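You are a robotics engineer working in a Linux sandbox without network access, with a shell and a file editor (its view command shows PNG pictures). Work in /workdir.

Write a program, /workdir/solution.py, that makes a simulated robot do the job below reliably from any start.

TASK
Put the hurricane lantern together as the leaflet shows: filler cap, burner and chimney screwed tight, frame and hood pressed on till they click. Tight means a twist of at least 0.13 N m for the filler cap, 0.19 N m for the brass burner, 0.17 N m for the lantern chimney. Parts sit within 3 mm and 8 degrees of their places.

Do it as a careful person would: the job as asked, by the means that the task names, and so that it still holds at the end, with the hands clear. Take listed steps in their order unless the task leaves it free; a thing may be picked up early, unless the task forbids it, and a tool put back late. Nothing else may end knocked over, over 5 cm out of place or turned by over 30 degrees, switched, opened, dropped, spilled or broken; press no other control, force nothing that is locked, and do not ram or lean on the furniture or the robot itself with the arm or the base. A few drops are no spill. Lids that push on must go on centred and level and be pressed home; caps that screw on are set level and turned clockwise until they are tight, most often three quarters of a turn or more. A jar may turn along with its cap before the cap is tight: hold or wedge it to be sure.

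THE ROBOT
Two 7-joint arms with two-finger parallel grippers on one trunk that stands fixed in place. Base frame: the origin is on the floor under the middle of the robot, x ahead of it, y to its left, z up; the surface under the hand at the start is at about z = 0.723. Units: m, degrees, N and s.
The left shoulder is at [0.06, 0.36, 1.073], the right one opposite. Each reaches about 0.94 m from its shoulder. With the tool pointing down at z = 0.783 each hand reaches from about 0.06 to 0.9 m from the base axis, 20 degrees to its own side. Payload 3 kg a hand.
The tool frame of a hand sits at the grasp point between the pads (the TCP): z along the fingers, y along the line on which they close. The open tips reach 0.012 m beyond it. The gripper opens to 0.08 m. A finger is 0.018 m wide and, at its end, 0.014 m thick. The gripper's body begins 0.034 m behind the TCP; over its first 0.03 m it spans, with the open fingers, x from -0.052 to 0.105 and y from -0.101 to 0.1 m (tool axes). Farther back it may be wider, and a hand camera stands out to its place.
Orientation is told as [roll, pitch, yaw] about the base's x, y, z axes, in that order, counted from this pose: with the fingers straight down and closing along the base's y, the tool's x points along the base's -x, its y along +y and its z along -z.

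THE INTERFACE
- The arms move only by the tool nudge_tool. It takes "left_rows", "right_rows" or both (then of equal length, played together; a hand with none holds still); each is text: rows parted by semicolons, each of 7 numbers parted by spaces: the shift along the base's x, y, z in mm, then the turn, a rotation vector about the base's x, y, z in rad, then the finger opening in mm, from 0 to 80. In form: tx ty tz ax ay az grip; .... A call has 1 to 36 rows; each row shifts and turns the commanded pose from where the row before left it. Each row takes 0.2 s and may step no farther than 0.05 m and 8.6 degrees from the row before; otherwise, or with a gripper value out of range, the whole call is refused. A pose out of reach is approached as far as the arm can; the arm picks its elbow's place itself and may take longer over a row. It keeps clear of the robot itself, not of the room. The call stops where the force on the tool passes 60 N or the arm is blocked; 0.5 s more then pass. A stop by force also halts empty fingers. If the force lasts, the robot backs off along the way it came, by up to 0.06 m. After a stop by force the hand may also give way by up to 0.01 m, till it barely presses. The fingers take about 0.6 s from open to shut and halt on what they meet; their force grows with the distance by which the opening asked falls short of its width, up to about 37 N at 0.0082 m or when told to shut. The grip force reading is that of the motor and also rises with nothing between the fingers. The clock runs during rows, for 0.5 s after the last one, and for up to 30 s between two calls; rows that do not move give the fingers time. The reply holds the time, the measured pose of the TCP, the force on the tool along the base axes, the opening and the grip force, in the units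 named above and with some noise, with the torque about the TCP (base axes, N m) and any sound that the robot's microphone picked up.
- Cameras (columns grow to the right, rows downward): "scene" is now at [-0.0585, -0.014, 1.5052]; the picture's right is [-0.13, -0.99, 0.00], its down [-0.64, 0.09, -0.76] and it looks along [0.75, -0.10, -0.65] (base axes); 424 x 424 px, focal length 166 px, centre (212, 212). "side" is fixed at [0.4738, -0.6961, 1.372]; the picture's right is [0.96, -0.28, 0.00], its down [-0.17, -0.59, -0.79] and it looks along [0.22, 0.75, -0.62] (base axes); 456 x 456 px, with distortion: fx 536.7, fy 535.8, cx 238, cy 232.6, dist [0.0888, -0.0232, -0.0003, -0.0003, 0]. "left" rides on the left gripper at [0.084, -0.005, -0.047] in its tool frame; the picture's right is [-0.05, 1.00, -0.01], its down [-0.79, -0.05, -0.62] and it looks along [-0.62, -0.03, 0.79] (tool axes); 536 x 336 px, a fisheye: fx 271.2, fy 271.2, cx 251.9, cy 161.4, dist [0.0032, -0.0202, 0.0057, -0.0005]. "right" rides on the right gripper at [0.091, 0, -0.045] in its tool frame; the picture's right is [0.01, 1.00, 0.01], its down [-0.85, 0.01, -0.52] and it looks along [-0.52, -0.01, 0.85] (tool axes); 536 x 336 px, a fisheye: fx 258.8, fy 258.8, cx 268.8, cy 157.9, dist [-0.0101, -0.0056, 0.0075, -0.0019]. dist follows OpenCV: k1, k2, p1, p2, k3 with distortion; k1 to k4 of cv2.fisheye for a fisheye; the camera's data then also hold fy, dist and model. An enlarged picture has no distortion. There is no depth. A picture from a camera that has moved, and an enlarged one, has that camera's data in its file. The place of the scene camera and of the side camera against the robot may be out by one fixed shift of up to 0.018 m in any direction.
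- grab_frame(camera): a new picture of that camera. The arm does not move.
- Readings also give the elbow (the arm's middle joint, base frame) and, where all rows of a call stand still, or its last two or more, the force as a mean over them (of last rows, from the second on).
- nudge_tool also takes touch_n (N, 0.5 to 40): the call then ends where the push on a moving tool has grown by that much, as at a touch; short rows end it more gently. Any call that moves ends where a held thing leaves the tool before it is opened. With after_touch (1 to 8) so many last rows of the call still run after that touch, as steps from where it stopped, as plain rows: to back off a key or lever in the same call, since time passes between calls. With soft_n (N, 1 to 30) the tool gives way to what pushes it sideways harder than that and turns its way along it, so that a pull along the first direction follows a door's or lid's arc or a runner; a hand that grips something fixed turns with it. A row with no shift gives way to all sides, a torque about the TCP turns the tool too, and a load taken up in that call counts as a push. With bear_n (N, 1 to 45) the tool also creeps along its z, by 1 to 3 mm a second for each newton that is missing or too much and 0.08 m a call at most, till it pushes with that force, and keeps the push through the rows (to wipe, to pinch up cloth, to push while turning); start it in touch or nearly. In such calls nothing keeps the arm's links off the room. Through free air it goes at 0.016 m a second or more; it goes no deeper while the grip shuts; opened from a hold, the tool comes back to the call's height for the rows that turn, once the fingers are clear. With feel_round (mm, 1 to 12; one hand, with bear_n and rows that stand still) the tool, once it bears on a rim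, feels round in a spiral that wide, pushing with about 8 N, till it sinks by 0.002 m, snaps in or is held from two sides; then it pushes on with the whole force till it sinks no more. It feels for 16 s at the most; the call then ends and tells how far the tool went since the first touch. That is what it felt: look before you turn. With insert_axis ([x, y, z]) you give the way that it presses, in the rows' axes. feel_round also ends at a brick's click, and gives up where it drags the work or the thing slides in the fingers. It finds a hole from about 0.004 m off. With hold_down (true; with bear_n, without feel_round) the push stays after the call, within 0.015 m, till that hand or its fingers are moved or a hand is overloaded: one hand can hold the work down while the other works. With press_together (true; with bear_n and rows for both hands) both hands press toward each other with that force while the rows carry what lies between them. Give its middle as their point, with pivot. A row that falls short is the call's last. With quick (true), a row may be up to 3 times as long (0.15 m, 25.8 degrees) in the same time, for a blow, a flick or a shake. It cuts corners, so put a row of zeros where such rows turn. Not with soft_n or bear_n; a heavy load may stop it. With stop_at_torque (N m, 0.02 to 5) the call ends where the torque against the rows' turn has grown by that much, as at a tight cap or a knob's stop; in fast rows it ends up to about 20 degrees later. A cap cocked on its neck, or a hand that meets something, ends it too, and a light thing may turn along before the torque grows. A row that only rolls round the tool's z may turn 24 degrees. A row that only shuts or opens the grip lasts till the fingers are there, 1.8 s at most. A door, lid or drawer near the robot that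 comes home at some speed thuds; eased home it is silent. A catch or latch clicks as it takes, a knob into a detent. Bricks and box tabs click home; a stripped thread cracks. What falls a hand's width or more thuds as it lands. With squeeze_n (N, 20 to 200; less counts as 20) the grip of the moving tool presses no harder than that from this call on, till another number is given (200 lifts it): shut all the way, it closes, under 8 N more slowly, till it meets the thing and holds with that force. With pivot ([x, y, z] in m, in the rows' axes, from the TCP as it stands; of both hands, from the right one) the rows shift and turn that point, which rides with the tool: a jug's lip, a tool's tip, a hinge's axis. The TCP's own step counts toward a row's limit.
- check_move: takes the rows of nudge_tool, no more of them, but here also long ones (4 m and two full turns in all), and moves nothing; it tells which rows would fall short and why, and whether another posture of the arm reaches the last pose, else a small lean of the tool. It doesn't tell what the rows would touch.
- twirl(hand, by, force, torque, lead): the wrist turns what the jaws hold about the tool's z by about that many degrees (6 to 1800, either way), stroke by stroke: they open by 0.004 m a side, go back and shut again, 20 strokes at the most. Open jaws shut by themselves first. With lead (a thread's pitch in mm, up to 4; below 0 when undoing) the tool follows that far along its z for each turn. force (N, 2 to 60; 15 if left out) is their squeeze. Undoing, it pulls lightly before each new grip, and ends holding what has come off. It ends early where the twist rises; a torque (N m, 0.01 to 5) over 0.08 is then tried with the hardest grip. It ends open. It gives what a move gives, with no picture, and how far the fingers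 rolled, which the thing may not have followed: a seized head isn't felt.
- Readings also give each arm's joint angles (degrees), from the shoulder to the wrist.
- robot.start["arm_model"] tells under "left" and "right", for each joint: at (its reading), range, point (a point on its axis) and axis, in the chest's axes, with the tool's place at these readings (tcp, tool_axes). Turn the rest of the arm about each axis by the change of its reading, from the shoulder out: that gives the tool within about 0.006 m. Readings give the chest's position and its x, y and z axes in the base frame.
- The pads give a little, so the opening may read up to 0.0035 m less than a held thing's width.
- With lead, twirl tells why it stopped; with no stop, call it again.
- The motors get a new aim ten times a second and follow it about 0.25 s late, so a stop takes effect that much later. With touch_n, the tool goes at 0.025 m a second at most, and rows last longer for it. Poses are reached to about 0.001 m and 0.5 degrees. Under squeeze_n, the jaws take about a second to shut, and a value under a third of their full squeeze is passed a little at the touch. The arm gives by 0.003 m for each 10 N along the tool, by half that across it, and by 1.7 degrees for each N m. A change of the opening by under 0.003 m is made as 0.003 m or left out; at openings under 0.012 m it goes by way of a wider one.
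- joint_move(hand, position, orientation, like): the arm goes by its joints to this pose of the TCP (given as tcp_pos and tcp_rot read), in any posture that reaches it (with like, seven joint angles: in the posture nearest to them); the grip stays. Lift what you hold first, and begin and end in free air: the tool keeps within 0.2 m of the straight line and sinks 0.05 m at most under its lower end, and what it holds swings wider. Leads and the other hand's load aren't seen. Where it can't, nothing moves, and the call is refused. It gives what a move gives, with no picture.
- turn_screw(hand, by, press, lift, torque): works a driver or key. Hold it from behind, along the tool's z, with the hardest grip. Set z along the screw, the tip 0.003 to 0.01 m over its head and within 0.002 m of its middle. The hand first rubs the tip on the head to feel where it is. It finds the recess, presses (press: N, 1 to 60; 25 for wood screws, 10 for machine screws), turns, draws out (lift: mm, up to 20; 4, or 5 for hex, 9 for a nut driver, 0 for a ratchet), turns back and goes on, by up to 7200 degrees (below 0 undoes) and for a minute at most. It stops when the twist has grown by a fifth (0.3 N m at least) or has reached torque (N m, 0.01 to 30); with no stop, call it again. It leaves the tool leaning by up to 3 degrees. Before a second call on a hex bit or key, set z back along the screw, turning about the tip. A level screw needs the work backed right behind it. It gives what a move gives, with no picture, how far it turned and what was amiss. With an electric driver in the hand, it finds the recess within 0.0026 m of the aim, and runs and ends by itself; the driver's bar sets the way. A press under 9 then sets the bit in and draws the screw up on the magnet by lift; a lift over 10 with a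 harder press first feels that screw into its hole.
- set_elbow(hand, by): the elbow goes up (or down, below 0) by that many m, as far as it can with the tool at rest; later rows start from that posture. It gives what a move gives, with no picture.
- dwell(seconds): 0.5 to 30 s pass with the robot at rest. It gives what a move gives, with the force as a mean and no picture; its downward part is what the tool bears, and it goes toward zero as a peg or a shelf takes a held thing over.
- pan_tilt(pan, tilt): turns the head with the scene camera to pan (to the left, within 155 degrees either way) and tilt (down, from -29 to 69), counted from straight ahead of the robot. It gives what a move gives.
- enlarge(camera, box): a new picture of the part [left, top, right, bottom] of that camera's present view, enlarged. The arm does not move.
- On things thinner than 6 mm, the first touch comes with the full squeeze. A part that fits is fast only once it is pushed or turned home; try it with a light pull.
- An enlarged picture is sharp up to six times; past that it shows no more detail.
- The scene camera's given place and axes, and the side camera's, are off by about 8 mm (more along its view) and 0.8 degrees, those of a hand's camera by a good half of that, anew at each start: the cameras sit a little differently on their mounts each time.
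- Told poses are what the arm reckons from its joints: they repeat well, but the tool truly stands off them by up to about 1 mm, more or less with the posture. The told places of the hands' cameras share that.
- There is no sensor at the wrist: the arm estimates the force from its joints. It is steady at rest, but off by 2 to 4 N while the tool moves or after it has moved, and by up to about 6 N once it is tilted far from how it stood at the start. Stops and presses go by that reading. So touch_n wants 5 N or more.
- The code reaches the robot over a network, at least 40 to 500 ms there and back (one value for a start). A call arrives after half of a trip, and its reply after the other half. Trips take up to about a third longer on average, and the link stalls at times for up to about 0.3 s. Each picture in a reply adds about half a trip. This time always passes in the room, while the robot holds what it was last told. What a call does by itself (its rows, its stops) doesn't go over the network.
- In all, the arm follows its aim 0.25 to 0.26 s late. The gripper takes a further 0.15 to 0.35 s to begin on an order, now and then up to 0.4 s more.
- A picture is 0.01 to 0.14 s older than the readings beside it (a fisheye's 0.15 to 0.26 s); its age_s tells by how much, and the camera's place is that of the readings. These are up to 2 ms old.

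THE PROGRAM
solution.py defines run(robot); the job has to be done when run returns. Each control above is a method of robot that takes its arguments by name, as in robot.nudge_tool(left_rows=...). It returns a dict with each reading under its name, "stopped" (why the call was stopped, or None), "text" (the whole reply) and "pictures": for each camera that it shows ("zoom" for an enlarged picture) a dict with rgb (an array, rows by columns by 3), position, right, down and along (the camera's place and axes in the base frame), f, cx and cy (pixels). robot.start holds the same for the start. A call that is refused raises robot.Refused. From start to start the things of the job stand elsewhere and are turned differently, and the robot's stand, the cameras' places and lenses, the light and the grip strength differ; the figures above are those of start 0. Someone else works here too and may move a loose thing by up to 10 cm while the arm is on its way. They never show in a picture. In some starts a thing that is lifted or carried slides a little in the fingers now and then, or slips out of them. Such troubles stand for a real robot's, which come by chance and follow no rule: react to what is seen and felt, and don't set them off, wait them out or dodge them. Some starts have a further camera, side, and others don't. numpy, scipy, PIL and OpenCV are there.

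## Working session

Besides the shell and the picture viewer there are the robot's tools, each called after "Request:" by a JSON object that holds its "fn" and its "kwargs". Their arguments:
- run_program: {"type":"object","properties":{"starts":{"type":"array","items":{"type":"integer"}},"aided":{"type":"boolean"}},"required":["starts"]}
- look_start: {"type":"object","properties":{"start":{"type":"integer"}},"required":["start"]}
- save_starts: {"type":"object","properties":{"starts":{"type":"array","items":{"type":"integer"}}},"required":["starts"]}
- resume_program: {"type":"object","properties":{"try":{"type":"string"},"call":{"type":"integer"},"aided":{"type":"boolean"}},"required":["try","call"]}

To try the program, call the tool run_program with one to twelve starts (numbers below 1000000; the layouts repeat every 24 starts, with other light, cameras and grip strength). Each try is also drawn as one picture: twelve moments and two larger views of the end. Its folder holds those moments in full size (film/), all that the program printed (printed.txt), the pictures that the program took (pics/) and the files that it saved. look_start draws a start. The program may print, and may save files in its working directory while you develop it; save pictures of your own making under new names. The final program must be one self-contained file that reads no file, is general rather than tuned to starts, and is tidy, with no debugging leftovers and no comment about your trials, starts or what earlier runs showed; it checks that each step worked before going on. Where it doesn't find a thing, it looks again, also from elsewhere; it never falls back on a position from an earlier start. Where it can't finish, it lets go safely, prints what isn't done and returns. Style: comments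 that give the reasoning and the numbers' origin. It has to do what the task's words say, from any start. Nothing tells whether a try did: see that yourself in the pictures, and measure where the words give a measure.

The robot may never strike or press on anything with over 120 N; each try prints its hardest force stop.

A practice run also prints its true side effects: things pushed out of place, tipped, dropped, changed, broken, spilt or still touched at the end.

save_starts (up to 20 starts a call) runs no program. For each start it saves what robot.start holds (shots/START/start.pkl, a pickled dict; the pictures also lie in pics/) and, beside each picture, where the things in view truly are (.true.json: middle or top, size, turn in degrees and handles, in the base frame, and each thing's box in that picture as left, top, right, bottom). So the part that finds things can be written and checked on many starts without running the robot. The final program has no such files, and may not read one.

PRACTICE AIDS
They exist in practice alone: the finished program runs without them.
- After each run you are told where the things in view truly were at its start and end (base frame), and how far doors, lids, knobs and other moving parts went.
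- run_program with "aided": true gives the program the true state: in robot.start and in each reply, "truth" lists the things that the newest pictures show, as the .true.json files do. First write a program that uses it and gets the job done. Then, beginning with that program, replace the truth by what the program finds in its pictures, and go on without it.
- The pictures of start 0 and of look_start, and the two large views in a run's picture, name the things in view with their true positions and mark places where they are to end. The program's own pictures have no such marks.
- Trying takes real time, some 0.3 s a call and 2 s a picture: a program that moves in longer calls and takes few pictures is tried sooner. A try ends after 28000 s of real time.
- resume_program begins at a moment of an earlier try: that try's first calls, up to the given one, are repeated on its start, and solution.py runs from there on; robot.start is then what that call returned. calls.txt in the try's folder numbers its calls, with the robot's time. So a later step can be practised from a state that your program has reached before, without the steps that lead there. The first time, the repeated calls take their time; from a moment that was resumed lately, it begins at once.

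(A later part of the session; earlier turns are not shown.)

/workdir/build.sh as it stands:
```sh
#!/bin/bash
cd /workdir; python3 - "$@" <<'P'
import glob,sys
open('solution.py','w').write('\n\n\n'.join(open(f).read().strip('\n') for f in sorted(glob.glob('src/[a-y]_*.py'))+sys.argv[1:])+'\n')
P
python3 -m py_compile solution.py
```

View /workdir/view/m130.png

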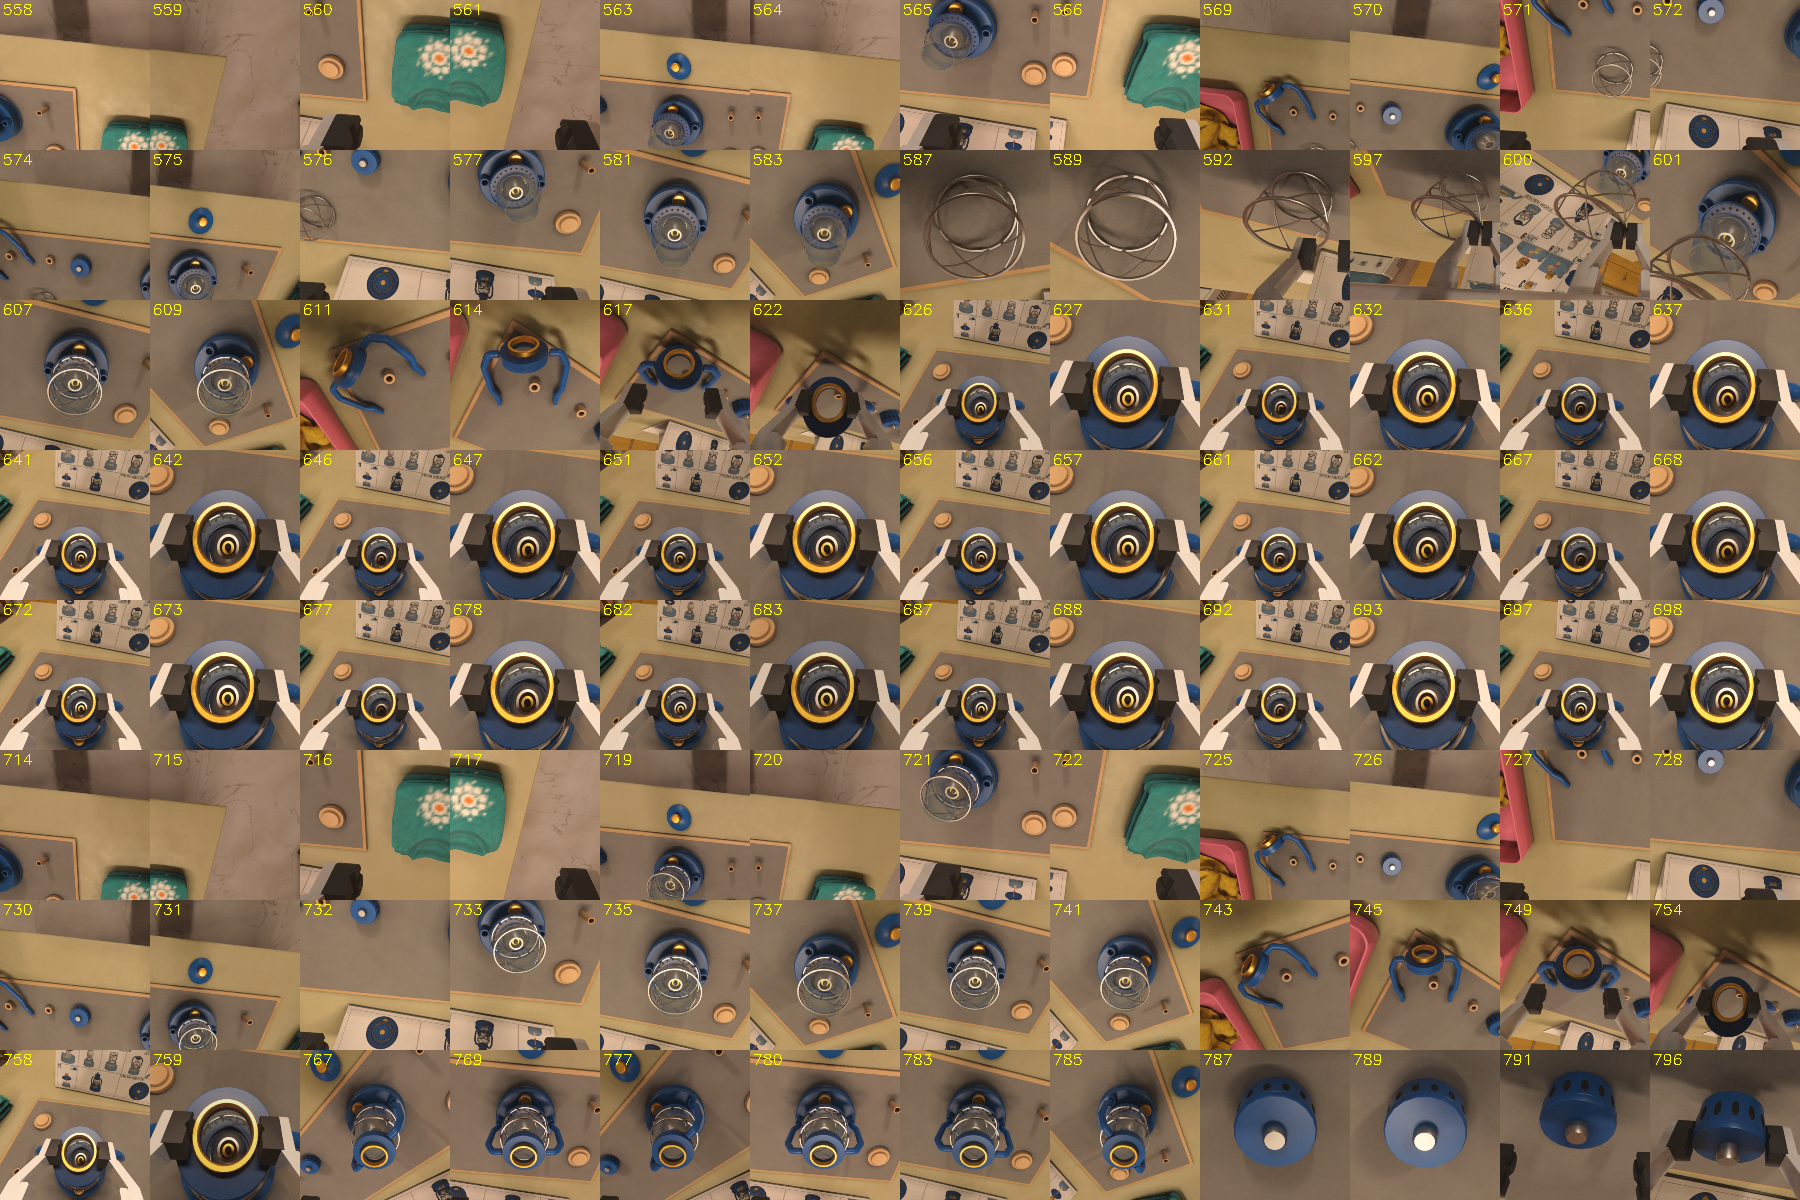

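Request:
{"fn": "run_program", "kwargs": {"starts": [137,138,139,140,141,142,143,144,145,146]}}

```text
start 137: the program ran to its end; ended at 1148 s after 610 calls; force stops 0; side effects: none; picture: runs/049_start137/film.png
truly, at the start (base frame, m): lantern tank middle [0.781, 0.204, 0.74], turned -85.0 degrees; wick holder middle [0.765, 0.288, 0.743], turned 0.0 degrees; burner cone middle [0.7, 0.065, 0.741], turned -3.0 degrees; globe plate middle [0.796, 0.454, 0.733], turned -109.0 degrees; glass globe middle [0.875, 0.084, 0.752], turned 44.0 degrees; wire guard middle [0.867, -0.094, 0.74], turned 112.0 degrees; filler cap middle [0.58, 0.207, 0.718], turned -170.0 degrees; brass burner middle [0.65, 0.19, 0.732], turned -60.0 degrees; lantern frame middle [0.739, -0.036, 0.736], turned -174.0 degrees; lantern chimney middle [0.801, 0.338, 0.733], turned -163.0 degrees; lantern hood middle [0.596, 0.021, 0.725], turned -16.0 degrees; yellow baby t-shirt middle [0.822, -0.287, 0.747], its own corners (two of the hem, then the upper outer ends) [[0.79, -0.31, 0.721], [0.769, -0.247, 0.716], [0.776, -0.231, 0.716], [0.891, -0.331, 0.716]], the middle of its top edge [0.808, -0.252, 0.748], 21% lying open; pink washing basket middle [0.816, -0.282, 0.74], turned -85.0 degrees
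truly, at the end (base frame, m): lantern tank middle [0.739, 0.159, 0.74], turned -84.0 degrees; wick holder middle [0.739, 0.159, 0.769], turned -39.0 degrees; burner cone middle [0.739, 0.159, 0.772], turned 28.0 degrees; globe plate middle [0.739, 0.159, 0.777], turned -152.0 degrees; glass globe middle [0.739, 0.159, 0.811], turned 18.0 degrees; wire guard middle [0.739, 0.16, 0.799], turned 122.0 degrees; filler cap middle [0.699, 0.154, 0.756], turned -124.0 degrees; brass burner middle [0.739, 0.159, 0.764], turned 89.0 degrees; lantern frame middle [0.739, 0.159, 0.805], turned 96.0 degrees; lantern chimney middle [0.739, 0.159, 0.87], turned -14.0 degrees; lantern hood middle [0.739, 0.159, 0.893], turned -10.0 degrees; teal pile middle [0.736, 0.653, 0.761], turned -85.0 degrees
The lantern is together.

start 138: the program ran to its end; ended at 1607 s after 815 calls; force stops 0; side effects: none; picture: runs/049_start138/film.png
truly, at the start (base frame, m): lantern tank middle [0.774, 0.026, 0.749], turned -91.0 degrees; wick holder middle [0.878, 0.215, 0.745], turned -105.0 degrees; burner cone middle [0.678, -0.036, 0.75], turned 91.0 degrees; globe plate middle [0.771, 0.318, 0.742], turned -6.0 degrees; glass globe middle [0.836, -0.095, 0.762], turned -119.0 degrees; wire guard middle [0.787, -0.246, 0.75], turned 31.0 degrees; filler cap middle [0.624, 0.248, 0.733], turned 123.0 degrees; brass burner middle [0.697, 0.183, 0.741], turned -128.0 degrees; lantern frame middle [0.663, -0.201, 0.743], turned 105.0 degrees; lantern chimney middle [0.808, 0.232, 0.742], turned 24.0 degrees; lantern hood middle [0.562, -0.102, 0.734], turned 106.0 degrees; yellow baby t-shirt middle [0.815, -0.421, 0.756], its own corners (two of the hem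, then the upper outer ends) [[0.783, -0.443, 0.73], [0.763, -0.381, 0.725], [0.769, -0.364, 0.724], [0.884, -0.465, 0.724]], the middle of its top edge [0.801, -0.386, 0.757], 21% lying open; pink washing basket middle [0.809, -0.416, 0.748], turned -85.0 degrees; grey felt board middle [0.745, 0.05, 0.742], turned -85.0 degrees
truly, at the end (base frame, m): lantern tank middle [0.697, 0.071, 0.749], turned -75.0 degrees; wick holder middle [0.696, 0.071, 0.779], turned -120.0 degrees; burner cone middle [0.697, 0.071, 0.782], turned 138.0 degrees; globe plate middle [0.697, 0.071, 0.787], turned -35.0 degrees; glass globe middle [0.697, 0.071, 0.821], turned -102.0 degrees; wire guard middle [0.697, 0.071, 0.809], turned 49.0 degrees; filler cap middle [0.658, 0.061, 0.765], turned 43.0 degrees; brass burner middle [0.697, 0.071, 0.773], turned 20.0 degrees; lantern frame middle [0.697, 0.071, 0.816], turned 105.0 degrees; lantern chimney middle [0.697, 0.071, 0.882], turned -174.0 degrees; lantern hood middle [0.697, 0.071, 0.905], turned 121.0 degrees; teal pile middle [0.729, 0.519, 0.77], turned -85.0 degrees; folded baby t-shirt middle [0.736, 0.518, 0.749], turned -85.0 degrees; folded baby t-shirt middle [0.732, 0.519, 0.729], turned -86.0 degrees; yellow baby t-shirt middle [0.815, -0.421, 0.756], its own corners (two of the hem, then the upper outer ends) [[0.783, -0.443, 0.73], [0.763, -0.381, 0.725], [0.769, -0.364, 0.724], [0.884, -0.465, 0.724]], the middle of its top edge [0.801, -0.386, 0.757], 21% lying open
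The lantern is together.

start 139: the program ran to its end; ended at 1418 s after 694 calls; force stops 0; side effects: none; picture: runs/049_start139/film.png
truly, at the start (base frame, m): lantern tank middle [0.801, 0.233, 0.755], turned 16.0 degrees; wick holder middle [0.604, 0.513, 0.758], turned -132.0 degrees; burner cone middle [0.662, 0.144, 0.756], turned -111.0 degrees; globe plate middle [0.79, 0.476, 0.748], turned 59.0 degrees; glass globe middle [0.818, 0.035, 0.768], turned -70.0 degrees; wire guard middle [0.841, -0.049, 0.756], turned -142.0 degrees; filler cap middle [0.634, 0.303, 0.739], turned 161.0 degrees; brass burner middle [0.581, 0.244, 0.74], turned -150.0 degrees; lantern frame middle [0.685, -0.024, 0.751], turned -160.0 degrees; lantern chimney middle [0.823, 0.384, 0.748], turned 174.0 degrees; lantern hood middle [0.572, 0.162, 0.74], turned 70.0 degrees; yellow baby t-shirt middle [0.846, -0.258, 0.761], its own corners (two of the hem, then the upper outer ends) [[0.814, -0.282, 0.736], [0.792, -0.22, 0.731], [0.797, -0.204, 0.73], [0.916, -0.3, 0.73]], the middle of its top edge [0.83, -0.224, 0.763], 21% lying open; pink washing basket middle [0.839, -0.254, 0.754], turned -83.0 degrees
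truly, at the end (base frame, m): lantern tank middle [0.715, 0.243, 0.755], turned -69.0 degrees; wick holder middle [0.715, 0.243, 0.785], turned -170.0 degrees; burner cone middle [0.715, 0.243, 0.789], turned -142.0 degrees; globe plate middle [0.714, 0.243, 0.793], turned 42.0 degrees; glass globe middle [0.715, 0.243, 0.828], turned -46.0 degrees; wire guard middle [0.714, 0.243, 0.816], turned -136.0 degrees; filler cap middle [0.677, 0.228, 0.772], turned -137.0 degrees; brass burner middle [0.715, 0.243, 0.78], turned -46.0 degrees; lantern frame middle [0.715, 0.243, 0.823], turned 112.0 degrees; lantern chimney middle [0.715, 0.243, 0.889], turned -158.0 degrees; lantern hood middle [0.715, 0.243, 0.912], turned 76.0 degrees
cap: it is not on its neck
The lantern is together.

start 140: the program ran to its end; ended at 1350 s after 724 calls; force stops 0; side effects: none; picture: runs/049_start140/film.png
truly, at the start (base frame, m): lantern tank middle [0.784, 0.091, 0.75], turned -172.0 degrees; wick holder middle [0.843, 0.235, 0.753], turned -144.0 degrees; burner cone middle [0.7, 0.179, 0.751], turned -173.0 degrees; globe plate middle [0.766, 0.33, 0.743], turned 48.0 degrees; glass globe middle [0.73, -0.104, 0.763], turned -10.0 degrees; wire guard middle [0.861, -0.177, 0.751], turned 148.0 degrees; filler cap middle [0.682, 0.287, 0.734], turned -130.0 degrees; brass burner middle [0.592, 0.222, 0.742], turned 95.0 degrees; lantern frame middle [0.672, -0.212, 0.745], turned 180.0 degrees; lantern chimney middle [0.648, 0.0, 0.743], turned -35.0 degrees; lantern hood middle [0.55, 0.032, 0.735], turned 105.0 degrees; grey felt board middle [0.744, 0.06, 0.743], turned -84.0 degrees
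truly, at the end (base frame, m): lantern tank middle [0.738, 0.07, 0.75], turned -81.0 degrees; wick holder middle [0.739, 0.07, 0.78], turned -150.0 degrees; burner cone middle [0.739, 0.07, 0.783], turned 167.0 degrees; globe plate middle [0.739, 0.071, 0.788], turned 28.0 degrees; glass globe middle [0.739, 0.07, 0.823], turned -2.0 degrees; wire guard middle [0.739, 0.07, 0.811], turned 148.0 degrees; filler cap middle [0.698, 0.063, 0.767], turned -97.0 degrees; brass burner middle [0.738, 0.07, 0.775], turned 86.0 degrees; lantern frame middle [0.738, 0.07, 0.817], turned 99.0 degrees; lantern chimney middle [0.738, 0.07, 0.884], turned 163.0 degrees; lantern hood middle [0.738, 0.07, 0.907], turned 115.0 degrees; teal pile middle [0.721, 0.528, 0.77], turned -84.0 degrees; folded baby t-shirt middle [0.728, 0.527, 0.75], turned -84.0 degrees; folded baby t-shirt middle [0.723, 0.528, 0.73], turned -85.0 degrees; yellow baby t-shirt middle [0.821, -0.41, 0.756], its own corners (two of the hem, then the upper outer ends) [[0.789, -0.433, 0.731], [0.768, -0.371, 0.726], [0.774, -0.355, 0.725], [0.891, -0.453, 0.725]], the middle of its top edge [0.806, -0.376, 0.758], 21% lying open
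The lantern is together.

start 141: the program ran to its end; ended at 1339 s after 710 calls; force stops 0; side effects: none; picture: runs/049_start141/film.png
truly, at the start (base frame, m): lantern tank middle [0.773, 0.053, 0.748], turned -82.0 degrees; wick holder middle [0.87, 0.123, 0.751], turned 166.0 degrees; burner cone middle [0.789, 0.162, 0.749], turned 67.0 degrees; globe plate middle [0.798, 0.294, 0.741], turned 48.0 degrees; glass globe middle [0.841, -0.099, 0.761], turned 41.0 degrees; wire guard middle [0.828, -0.247, 0.749], turned 29.0 degrees; filler cap middle [0.56, -0.166, 0.726], turned 61.0 degrees; brass burner middle [0.655, 0.022, 0.74], turned 75.0 degrees; lantern frame middle [0.697, -0.261, 0.742], turned 141.0 degrees; lantern chimney middle [0.669, -0.04, 0.741], turned 98.0 degrees; lantern hood middle [0.569, 0.134, 0.733], turned -116.0 degrees; grey felt board middle [0.759, 0.031, 0.741], turned -88.0 degrees; yellow baby t-shirt middle [0.785, -0.447, 0.755], its own corners (two of the hem, then the upper outer ends) [[0.751, -0.467, 0.729], [0.735, -0.404, 0.724], [0.742, -0.388, 0.724], [0.851, -0.496, 0.724]], the middle of its top edge [0.773, -0.411, 0.756], 21% lying open
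truly, at the end (base frame, m): lantern tank middle [0.733, 0.061, 0.748], turned -90.0 degrees; wick holder middle [0.733, 0.061, 0.777], turned -179.0 degrees; burner cone middle [0.733, 0.061, 0.781], turned 7.0 degrees; globe plate middle [0.734, 0.061, 0.785], turned 19.0 degrees; glass globe middle [0.734, 0.061, 0.819], turned 56.0 degrees; wire guard middle [0.733, 0.061, 0.807], turned 80.0 degrees; filler cap middle [0.693, 0.061, 0.764], turned -78.0 degrees; brass burner middle [0.733, 0.061, 0.772], turned -29.0 degrees; lantern frame middle [0.733, 0.061, 0.814], turned 90.0 degrees; lantern chimney middle [0.733, 0.061, 0.879], turned -76.0 degrees; lantern hood middle [0.733, 0.061, 0.902], turned -130.0 degrees; teal pile middle [0.762, 0.497, 0.769], turned -89.0 degrees; folded baby t-shirt middle [0.769, 0.495, 0.749], turned -88.0 degrees; yellow baby t-shirt middle [0.785, -0.447, 0.755], its own corners (two of the hem, then the upper outer ends) [[0.751, -0.467, 0.729], [0.735, -0.404, 0.724], [0.742, -0.388, 0.724], [0.851, -0.496, 0.724]], the middle of its top edge [0.773, -0.411, 0.756], 21% lying open; folded baby t-shirt middle [0.764, 0.497, 0.729], turned -90.0 degrees; pink washing basket middle [0.779, -0.442, 0.747], turned -89.0 degrees
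hood: it has been moved
The lantern is together.

start 142: the program ran to its end; ended at 1341 s after 631 calls; force stops 0; side effects: none; picture: runs/049_start142/film.png
truly, at the start (base frame, m): lantern tank middle [0.808, 0.155, 0.759], turned 84.0 degrees; wick holder middle [0.768, 0.295, 0.762], turned 149.0 degrees; burner cone middle [0.585, 0.438, 0.757], turned -19.0 degrees; globe plate middle [0.785, 0.411, 0.752], turned -141.0 degrees; glass globe middle [0.778, 0.006, 0.772], turned -137.0 degrees; wire guard middle [0.814, -0.148, 0.759], turned 145.0 degrees; filler cap middle [0.621, 0.244, 0.743], turned -73.0 degrees; brass burner middle [0.703, 0.314, 0.751], turned -116.0 degrees; lantern frame middle [0.68, -0.101, 0.755], turned -64.0 degrees; lantern chimney middle [0.664, 0.055, 0.752], turned 88.0 degrees; lantern hood middle [0.528, 0.224, 0.744], turned 130.0 degrees; yellow baby t-shirt middle [0.795, -0.323, 0.766], its own corners (two of the hem, then the upper outer ends) [[0.762, -0.344, 0.741], [0.744, -0.281, 0.736], [0.751, -0.265, 0.735], [0.862, -0.37, 0.735]], the middle of its top edge [0.782, -0.287, 0.768], 21% lying open; pink washing basket middle [0.789, -0.318, 0.76], turned -88.0 degrees; grey felt board middle [0.747, 0.151, 0.752], turned -88.0 degrees
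truly, at the end (base frame, m): lantern tank middle [0.691, 0.143, 0.759], turned -81.0 degrees; wick holder middle [0.691, 0.143, 0.788], turned 143.0 degrees; burner cone middle [0.69, 0.143, 0.791], turned -14.0 degrees; globe plate middle [0.69, 0.143, 0.796], turned -172.0 degrees; glass globe middle [0.691, 0.143, 0.83], turned -134.0 degrees; wire guard middle [0.69, 0.142, 0.818], turned -160.0 degrees; filler cap middle [0.651, 0.137, 0.775], turned 50.0 degrees; brass burner middle [0.691, 0.143, 0.783], turned 97.0 degrees; lantern frame middle [0.691, 0.143, 0.824], turned 99.0 degrees; lantern chimney middle [0.691, 0.143, 0.889], turned -118.0 degrees; lantern hood middle [0.691, 0.143, 0.911], turned 124.0 degrees; yellow baby t-shirt middle [0.795, -0.323, 0.766], its own corners (two of the hem, then the upper outer ends) [[0.762, -0.344, 0.741], [0.744, -0.281, 0.736], [0.751, -0.265, 0.735], [0.862, -0.37, 0.735]], the middle of its top edge [0.782, -0.287, 0.768], 21% lying open; teal pile middle [0.753, 0.62, 0.78], turned -88.0 degrees; pink washing basket middle [0.789, -0.318, 0.76], turned -88.0 degrees; folded baby t-shirt middle [0.76, 0.618, 0.76], turned -87.0 degrees
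chimney: it has been moved
The lantern is together.

start 143: the program ran to its end; ended at 1190 s after 652 calls; force stops 0; side effects: none; picture: runs/049_start143/film.png
truly, at the start (base frame, m): lantern tank middle [0.763, 0.169, 0.742], turned 101.0 degrees; wick holder middle [0.561, 0.457, 0.745], turned 172.0 degrees; burner cone middle [0.697, 0.287, 0.743], turned 81.0 degrees; globe plate middle [0.746, 0.468, 0.734], turned 5.0 degrees; glass globe middle [0.823, 0.066, 0.755], turned 173.0 degrees; wire guard middle [0.844, -0.101, 0.742], turned -109.0 degrees; filler cap middle [0.677, 0.383, 0.725], turned -11.0 degrees; brass burner middle [0.557, 0.273, 0.73], turned 102.0 degrees; lantern frame middle [0.679, -0.016, 0.738], turned -165.0 degrees; lantern chimney middle [0.63, 0.109, 0.734], turned -68.0 degrees; lantern hood middle [0.555, 0.121, 0.725], turned 26.0 degrees; grey felt board middle [0.725, 0.184, 0.734], turned -84.0 degrees; teal pile middle [0.7, 0.653, 0.761], turned -84.0 degrees; folded baby t-shirt middle [0.707, 0.652, 0.74], turned -84.0 degrees; folded baby t-shirt middle [0.702, 0.653, 0.72], turned -85.0 degrees; yellow baby t-shirt middle [0.804, -0.285, 0.747], its own corners (two of the hem, then the upper outer ends) [[0.772, -0.308, 0.721], [0.751, -0.247, 0.716], [0.756, -0.23, 0.715], [0.874, -0.328, 0.716]], the middle of its top edge [0.789, -0.251, 0.748], 21% lying open
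truly, at the end (base frame, m): lantern tank middle [0.737, 0.151, 0.742], turned -74.0 degrees; wick holder middle [0.737, 0.15, 0.773], turned 143.0 degrees; burner cone middle [0.737, 0.15, 0.777], turned 48.0 degrees; globe plate middle [0.737, 0.15, 0.782], turned -24.0 degrees; glass globe middle [0.737, 0.15, 0.818], turned 174.0 degrees; wire guard middle [0.737, 0.15, 0.805], turned -76.0 degrees; filler cap middle [0.695, 0.139, 0.759], turned 115.0 degrees; brass burner middle [0.737, 0.151, 0.768], turned -174.0 degrees; lantern frame middle [0.737, 0.151, 0.812], turned 106.0 degrees; lantern chimney middle [0.737, 0.151, 0.883], turned -159.0 degrees; lantern hood middle [0.737, 0.151, 0.907], turned 42.0 degrees; teal pile middle [0.7, 0.653, 0.761], turned -84.0 degrees; folded baby t-shirt middle [0.707, 0.652, 0.74], turned -84.0 degrees
chimney: it is not where it was seen
The lantern is together.

start 144: the program ran to its end; ended at 1985 s after 759 calls; force stops 0; side effects: none; picture: runs/049_start144/film.png
truly, at the start (base frame, m): lantern tank middle [0.787, -0.013, 0.752], turned 20.0 degrees; wick holder middle [0.911, 0.139, 0.755], turned -23.0 degrees; burner cone middle [0.774, 0.088, 0.753], turned -47.0 degrees; globe plate middle [0.838, 0.209, 0.745], turned 110.0 degrees; glass globe middle [0.828, -0.172, 0.765], turned -132.0 degrees; wire guard middle [0.811, -0.286, 0.752], turned -138.0 degrees; filler cap middle [0.613, 0.128, 0.73], turned -158.0 degrees; brass burner middle [0.699, 0.157, 0.744], turned 106.0 degrees; lantern frame middle [0.657, -0.251, 0.748], turned -167.0 degrees; lantern chimney middle [0.668, -0.115, 0.745], turned -79.0 degrees; lantern hood middle [0.538, -0.065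, 0.737], turned 80.0 degrees; grey felt board middle [0.77, -0.047, 0.745], turned -95.0 degrees; teal pile middle [0.806, 0.44, 0.773], turned -94.0 degrees; yellow baby t-shirt middle [0.747, -0.502, 0.759], its own corners (two of the hem, then the upper outer ends) [[0.712, -0.519, 0.733], [0.701, -0.454, 0.728], [0.71, -0.439, 0.728], [0.808, -0.556, 0.728]], the middle of its top edge [0.738, -0.465, 0.76], 21% lying open; folded baby t-shirt middle [0.812, 0.438, 0.753], turned -93.0 degrees; pink washing basket middle [0.741, -0.496, 0.752], turned -94.0 degrees
truly, at the end (base frame, m): lantern tank middle [0.744, -0.027, 0.752], turned -89.0 degrees; wick holder middle [0.744, -0.028, 0.781], turned -66.0 degrees; burner cone middle [0.743, -0.026, 0.785], turned -55.0 degrees; globe plate middle [0.743, -0.026, 0.789], turned 72.0 degrees; glass globe middle [0.743, -0.026, 0.823], turned -123.0 degrees; wire guard middle [0.743, -0.025, 0.814], turned -123.0 degrees; filler cap middle [0.703, -0.028, 0.768], turned -146.0 degrees; brass burner middle [0.744, -0.027, 0.776], turned -86.0 degrees; lantern frame middle [0.657, -0.25, 0.748], turned -167.0 degrees; lantern chimney middle [0.668, -0.114, 0.745], turned -79.0 degrees; lantern hood middle [0.538, -0.065, 0.737], turned 80.0 degrees; yellow baby t-shirt middle [0.747, -0.502, 0.759], its own corners (two of the hem, then the upper outer ends) [[0.712, -0.519, 0.733], [0.701, -0.454, 0.728], [0.71, -0.439, 0.728], [0.808, -0.556, 0.728]], the middle of its top edge [0.738, -0.465, 0.76], 21% lying open; pink washing basket middle [0.741, -0.496, 0.752], turned -94.0 degrees; teal pile middle [0.806, 0.44, 0.773], turned -94.0 degrees; folded baby t-shirt middle [0.812, 0.438, 0.753], turned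 -93.0 degrees
cone: it has been moved
guard: it is askew
guard: it is nowhere to be seen
guard: it is nowhere to be seen
guard: it is nowhere to be seen
guard: it is nowhere to be seen
guard: it is nowhere to be seen
Not put on: plate, globe, guard, frame, chimney, hood

start 145: the program ran to its end; ended at 1483 s after 737 calls; force stops 0; side effects: none; picture: runs/049_start145/film.png
truly, at the start (base frame, m): lantern tank middle [0.758, 0.114, 0.755], turned 7.0 degrees; wick holder middle [0.906, 0.195, 0.751], turned 102.0 degrees; burner cone middle [0.661, -0.057, 0.756], turned -21.0 degrees; globe plate middle [0.811, 0.291, 0.747], turned -124.0 degrees; glass globe middle [0.79, -0.117, 0.767], turned -166.0 degrees; wire guard middle [0.823, -0.241, 0.755], turned 140.0 degrees; filler cap middle [0.571, 0.005, 0.733], turned -23.0 degrees; brass burner middle [0.729, 0.235, 0.747], turned -83.0 degrees; lantern frame middle [0.663, -0.23, 0.748], turned 119.0 degrees; lantern chimney middle [0.878, 0.15, 0.748], turned -127.0 degrees; lantern hood middle [0.559, -0.09, 0.74], turned 47.0 degrees; grey felt board middle [0.753, 0.034, 0.747], turned -93.0 degrees; yellow baby t-shirt middle [0.763, -0.442, 0.762], its own corners (two of the hem, then the upper outer ends) [[0.728, -0.46, 0.736], [0.716, -0.396, 0.731], [0.724, -0.38, 0.73], [0.826, -0.495, 0.731]], the middle of its top edge [0.753, -0.406, 0.763], 21% lying open
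truly, at the end (base frame, m): lantern tank middle [0.743, 0.008, 0.755], turned -85.0 degrees; wick holder middle [0.743, 0.009, 0.784], turned 62.0 degrees; burner cone middle [0.744, 0.009, 0.787], turned -44.0 degrees; globe plate middle [0.744, 0.009, 0.792], turned -146.0 degrees; glass globe middle [0.744, 0.008, 0.826], turned -150.0 degrees; wire guard middle [0.744, 0.009, 0.814], turned 171.0 degrees; filler cap middle [0.704, 0.005, 0.771], turned -13.0 degrees; brass burner middle [0.743, 0.008, 0.779], turned -114.0 degrees; lantern frame middle [0.743, 0.008, 0.82], turned 95.0 degrees; lantern chimney middle [0.743, 0.008, 0.885], turned -69.0 degrees; lantern hood middle [0.743, 0.008, 0.907], turned 68.0 degrees; yellow baby t-shirt middle [0.763, -0.442, 0.762], its own corners (two of the hem, then the upper outer ends) [[0.728, -0.46, 0.736], [0.716, -0.396, 0.731], [0.724, -0.38, 0.73], [0.826, -0.495, 0.731]], the middle of its top edge [0.753, -0.406, 0.763], 21% lying open; pink washing basket middle [0.758, -0.437, 0.754], turned -93.0 degrees; teal pile middle [0.796, 0.501, 0.776], turned -92.0 degrees; folded baby t-shirt middle [0.803, 0.499, 0.756], turned -92.0 degrees
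The lantern is together.

start 146: the program ran to its end; ended at 1222 s after 638 calls; force stops 0; side effects: none; picture: runs/049_start146/film.png
truly, at the start (base frame, m): lantern tank middle [0.779, -0.032, 0.755], turned -110.0 degrees; wick holder middle [0.908, 0.241, 0.758], turned 54.0 degrees; burner cone middle [0.644, -0.146, 0.756], turned 4.0 degrees; globe plate middle [0.834, 0.271, 0.747], turned -9.0 degrees; glass globe middle [0.838, -0.177, 0.768], turned 140.0 degrees; wire guard middle [0.827, -0.293, 0.755], turned -89.0 degrees; filler cap middle [0.766, 0.166, 0.738], turned -120.0 degrees; brass burner middle [0.652, 0.21, 0.746], turned -114.0 degrees; lantern frame middle [0.69, -0.232, 0.75], turned 27.0 degrees; lantern chimney middle [0.733, 0.303, 0.747], turned 0.0 degrees; lantern hood middle [0.605, 0.078, 0.742], turned 138.0 degrees; teal pile middle [0.816, 0.461, 0.773], turned -93.0 degrees; folded baby t-shirt middle [0.823, 0.459, 0.753], turned -92.0 degrees; grey felt board middle [0.771, -0.006, 0.747], turned -93.0 degrees; folded baby t-shirt middle [0.818, 0.461, 0.733], turned -93.0 degrees
truly, at the end (base frame, m): lantern tank middle [0.71, -0.043, 0.755], turned -95.0 degrees; wick holder middle [0.71, -0.042, 0.786], turned 33.0 degrees; burner cone middle [0.71, -0.043, 0.789], turned 14.0 degrees; globe plate middle [0.71, -0.042, 0.794], turned -60.0 degrees; glass globe middle [0.711, -0.043, 0.831], turned 148.0 degrees; wire guard middle [0.71, -0.042, 0.818], turned -83.0 degrees; filler cap middle [0.668, -0.039, 0.772], turned 80.0 degrees; brass burner middle [0.71, -0.043, 0.78], turned -59.0 degrees; lantern frame middle [0.71, -0.043, 0.825], turned 85.0 degrees; lantern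 chimney middle [0.71, -0.043, 0.895], turned 113.0 degrees; lantern hood middle [0.71, -0.043, 0.919], turned 118.0 degrees; yellow baby t-shirt middle [0.779, -0.482, 0.76], its own corners (two of the hem, then the upper outer ends) [[0.745, -0.501, 0.734], [0.733, -0.436, 0.729], [0.741, -0.421, 0.728], [0.842, -0.535, 0.728]], the middle of its top edge [0.77, -0.446, 0.761], 21% lying open; pink washing basket middle [0.774, -0.477, 0.756], turned -93.0 degrees; teal pile middle [0.816, 0.461, 0.773], turned -93.0 degrees
The lantern is together.
```

```bash
cd /workdir && python3 - <<'P'
import cv2,numpy as np,glob,json
d='runs/049_start144/pics/'
fs=sorted(glob.glob(d+'*_zoom.png'),key=lambda f:int(f.split('/')[-1].split('_')[0]))
print(len(fs))
sel=fs[-165:-105]
ims=[]
for f in sel:
    im=cv2.resize(cv2.imread(f),(150,150)); cv2.putText(im,f.split('/')[-1].split('_')[0],(2,14),0,0.5,(0,255,255),1); ims.append(im)
cv2.imwrite('view/m144.png',np.vstack([np.hstack(ims[k:k+12]) for k in range(0,60,12)]))
P
./build.sh dev/dbg.py
```

```text
290
```

View /workdir/view/m144.png

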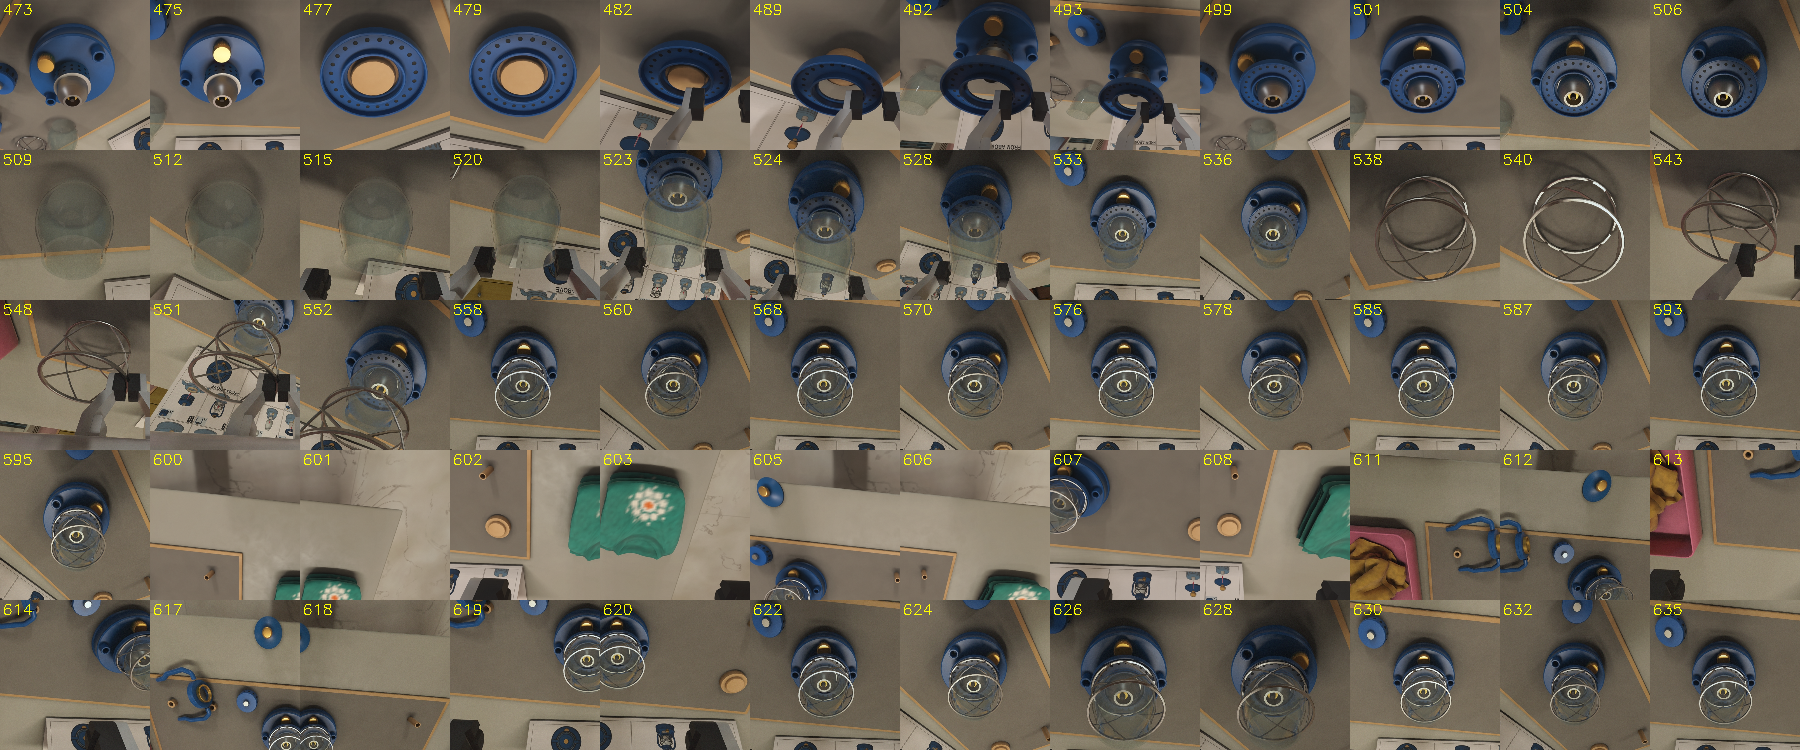

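Request:
{"fn": "run_program", "kwargs": {"starts": [144], "aided": true}}

```text
start 144: the program ran to its end; ended at 1640 s after 771 calls; force stops 0; side effects: none; picture: runs/050_start144/film.png
truly, at the start (base frame, m): lantern tank middle [0.787, -0.013, 0.752], turned 20.0 degrees; wick holder middle [0.911, 0.139, 0.755], turned -23.0 degrees; burner cone middle [0.774, 0.088, 0.753], turned -47.0 degrees; globe plate middle [0.838, 0.209, 0.745], turned 110.0 degrees; glass globe middle [0.828, -0.172, 0.765], turned -132.0 degrees; wire guard middle [0.811, -0.286, 0.752], turned -138.0 degrees; filler cap middle [0.613, 0.128, 0.73], turned -158.0 degrees; brass burner middle [0.699, 0.157, 0.744], turned 106.0 degrees; lantern frame middle [0.657, -0.251, 0.748], turned -167.0 degrees; lantern chimney middle [0.668, -0.115, 0.745], turned -79.0 degrees; lantern hood middle [0.538, -0.065, 0.737], turned 80.0 degrees; grey felt board middle [0.77, -0.047, 0.745], turned -95.0 degrees; teal pile middle [0.806, 0.44, 0.773], turned -94.0 degrees; yellow baby t-shirt middle [0.747, -0.502, 0.759], its own corners (two of the hem, then the upper outer ends) [[0.712, -0.519, 0.733], [0.701, -0.454, 0.728], [0.71, -0.439, 0.728], [0.808, -0.556, 0.728]], the middle of its top edge [0.738, -0.465, 0.76], 21% lying open; folded baby t-shirt middle [0.812, 0.438, 0.753], turned -93.0 degrees; pink washing basket middle [0.741, -0.496, 0.752], turned -94.0 degrees
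truly, at the end (base frame, m): lantern tank middle [0.737, -0.04, 0.752], turned -93.0 degrees; wick holder middle [0.737, -0.04, 0.781], turned -70.0 degrees; burner cone middle [0.737, -0.04, 0.785], turned -80.0 degrees; globe plate middle [0.737, -0.04, 0.789], turned 56.0 degrees; glass globe middle [0.737, -0.04, 0.823], turned -121.0 degrees; wire guard middle [0.737, -0.04, 0.811], turned -126.0 degrees; filler cap middle [0.697, -0.038, 0.768], turned -149.0 degrees; brass burner middle [0.737, -0.04, 0.776], turned -90.0 degrees; lantern frame middle [0.737, -0.04, 0.818], turned 88.0 degrees; lantern chimney middle [0.737, -0.04, 0.883], turned -50.0 degrees; lantern hood middle [0.737, -0.04, 0.906], turned 77.0 degrees; yellow baby t-shirt middle [0.747, -0.502, 0.759], its own corners (two of the hem, then the upper outer ends) [[0.712, -0.519, 0.733], [0.701, -0.454, 0.728], [0.71, -0.439, 0.728], [0.808, -0.556, 0.728]], the middle of its top edge [0.738, -0.465, 0.76], 21% lying open; pink washing basket middle [0.741, -0.496, 0.752], turned -94.0 degrees; teal pile middle [0.806, 0.44, 0.773], turned -94.0 degrees; folded baby t-shirt middle [0.812, 0.438, 0.753], turned -93.0 degrees
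The lantern is together.
calls 771 3640s
```

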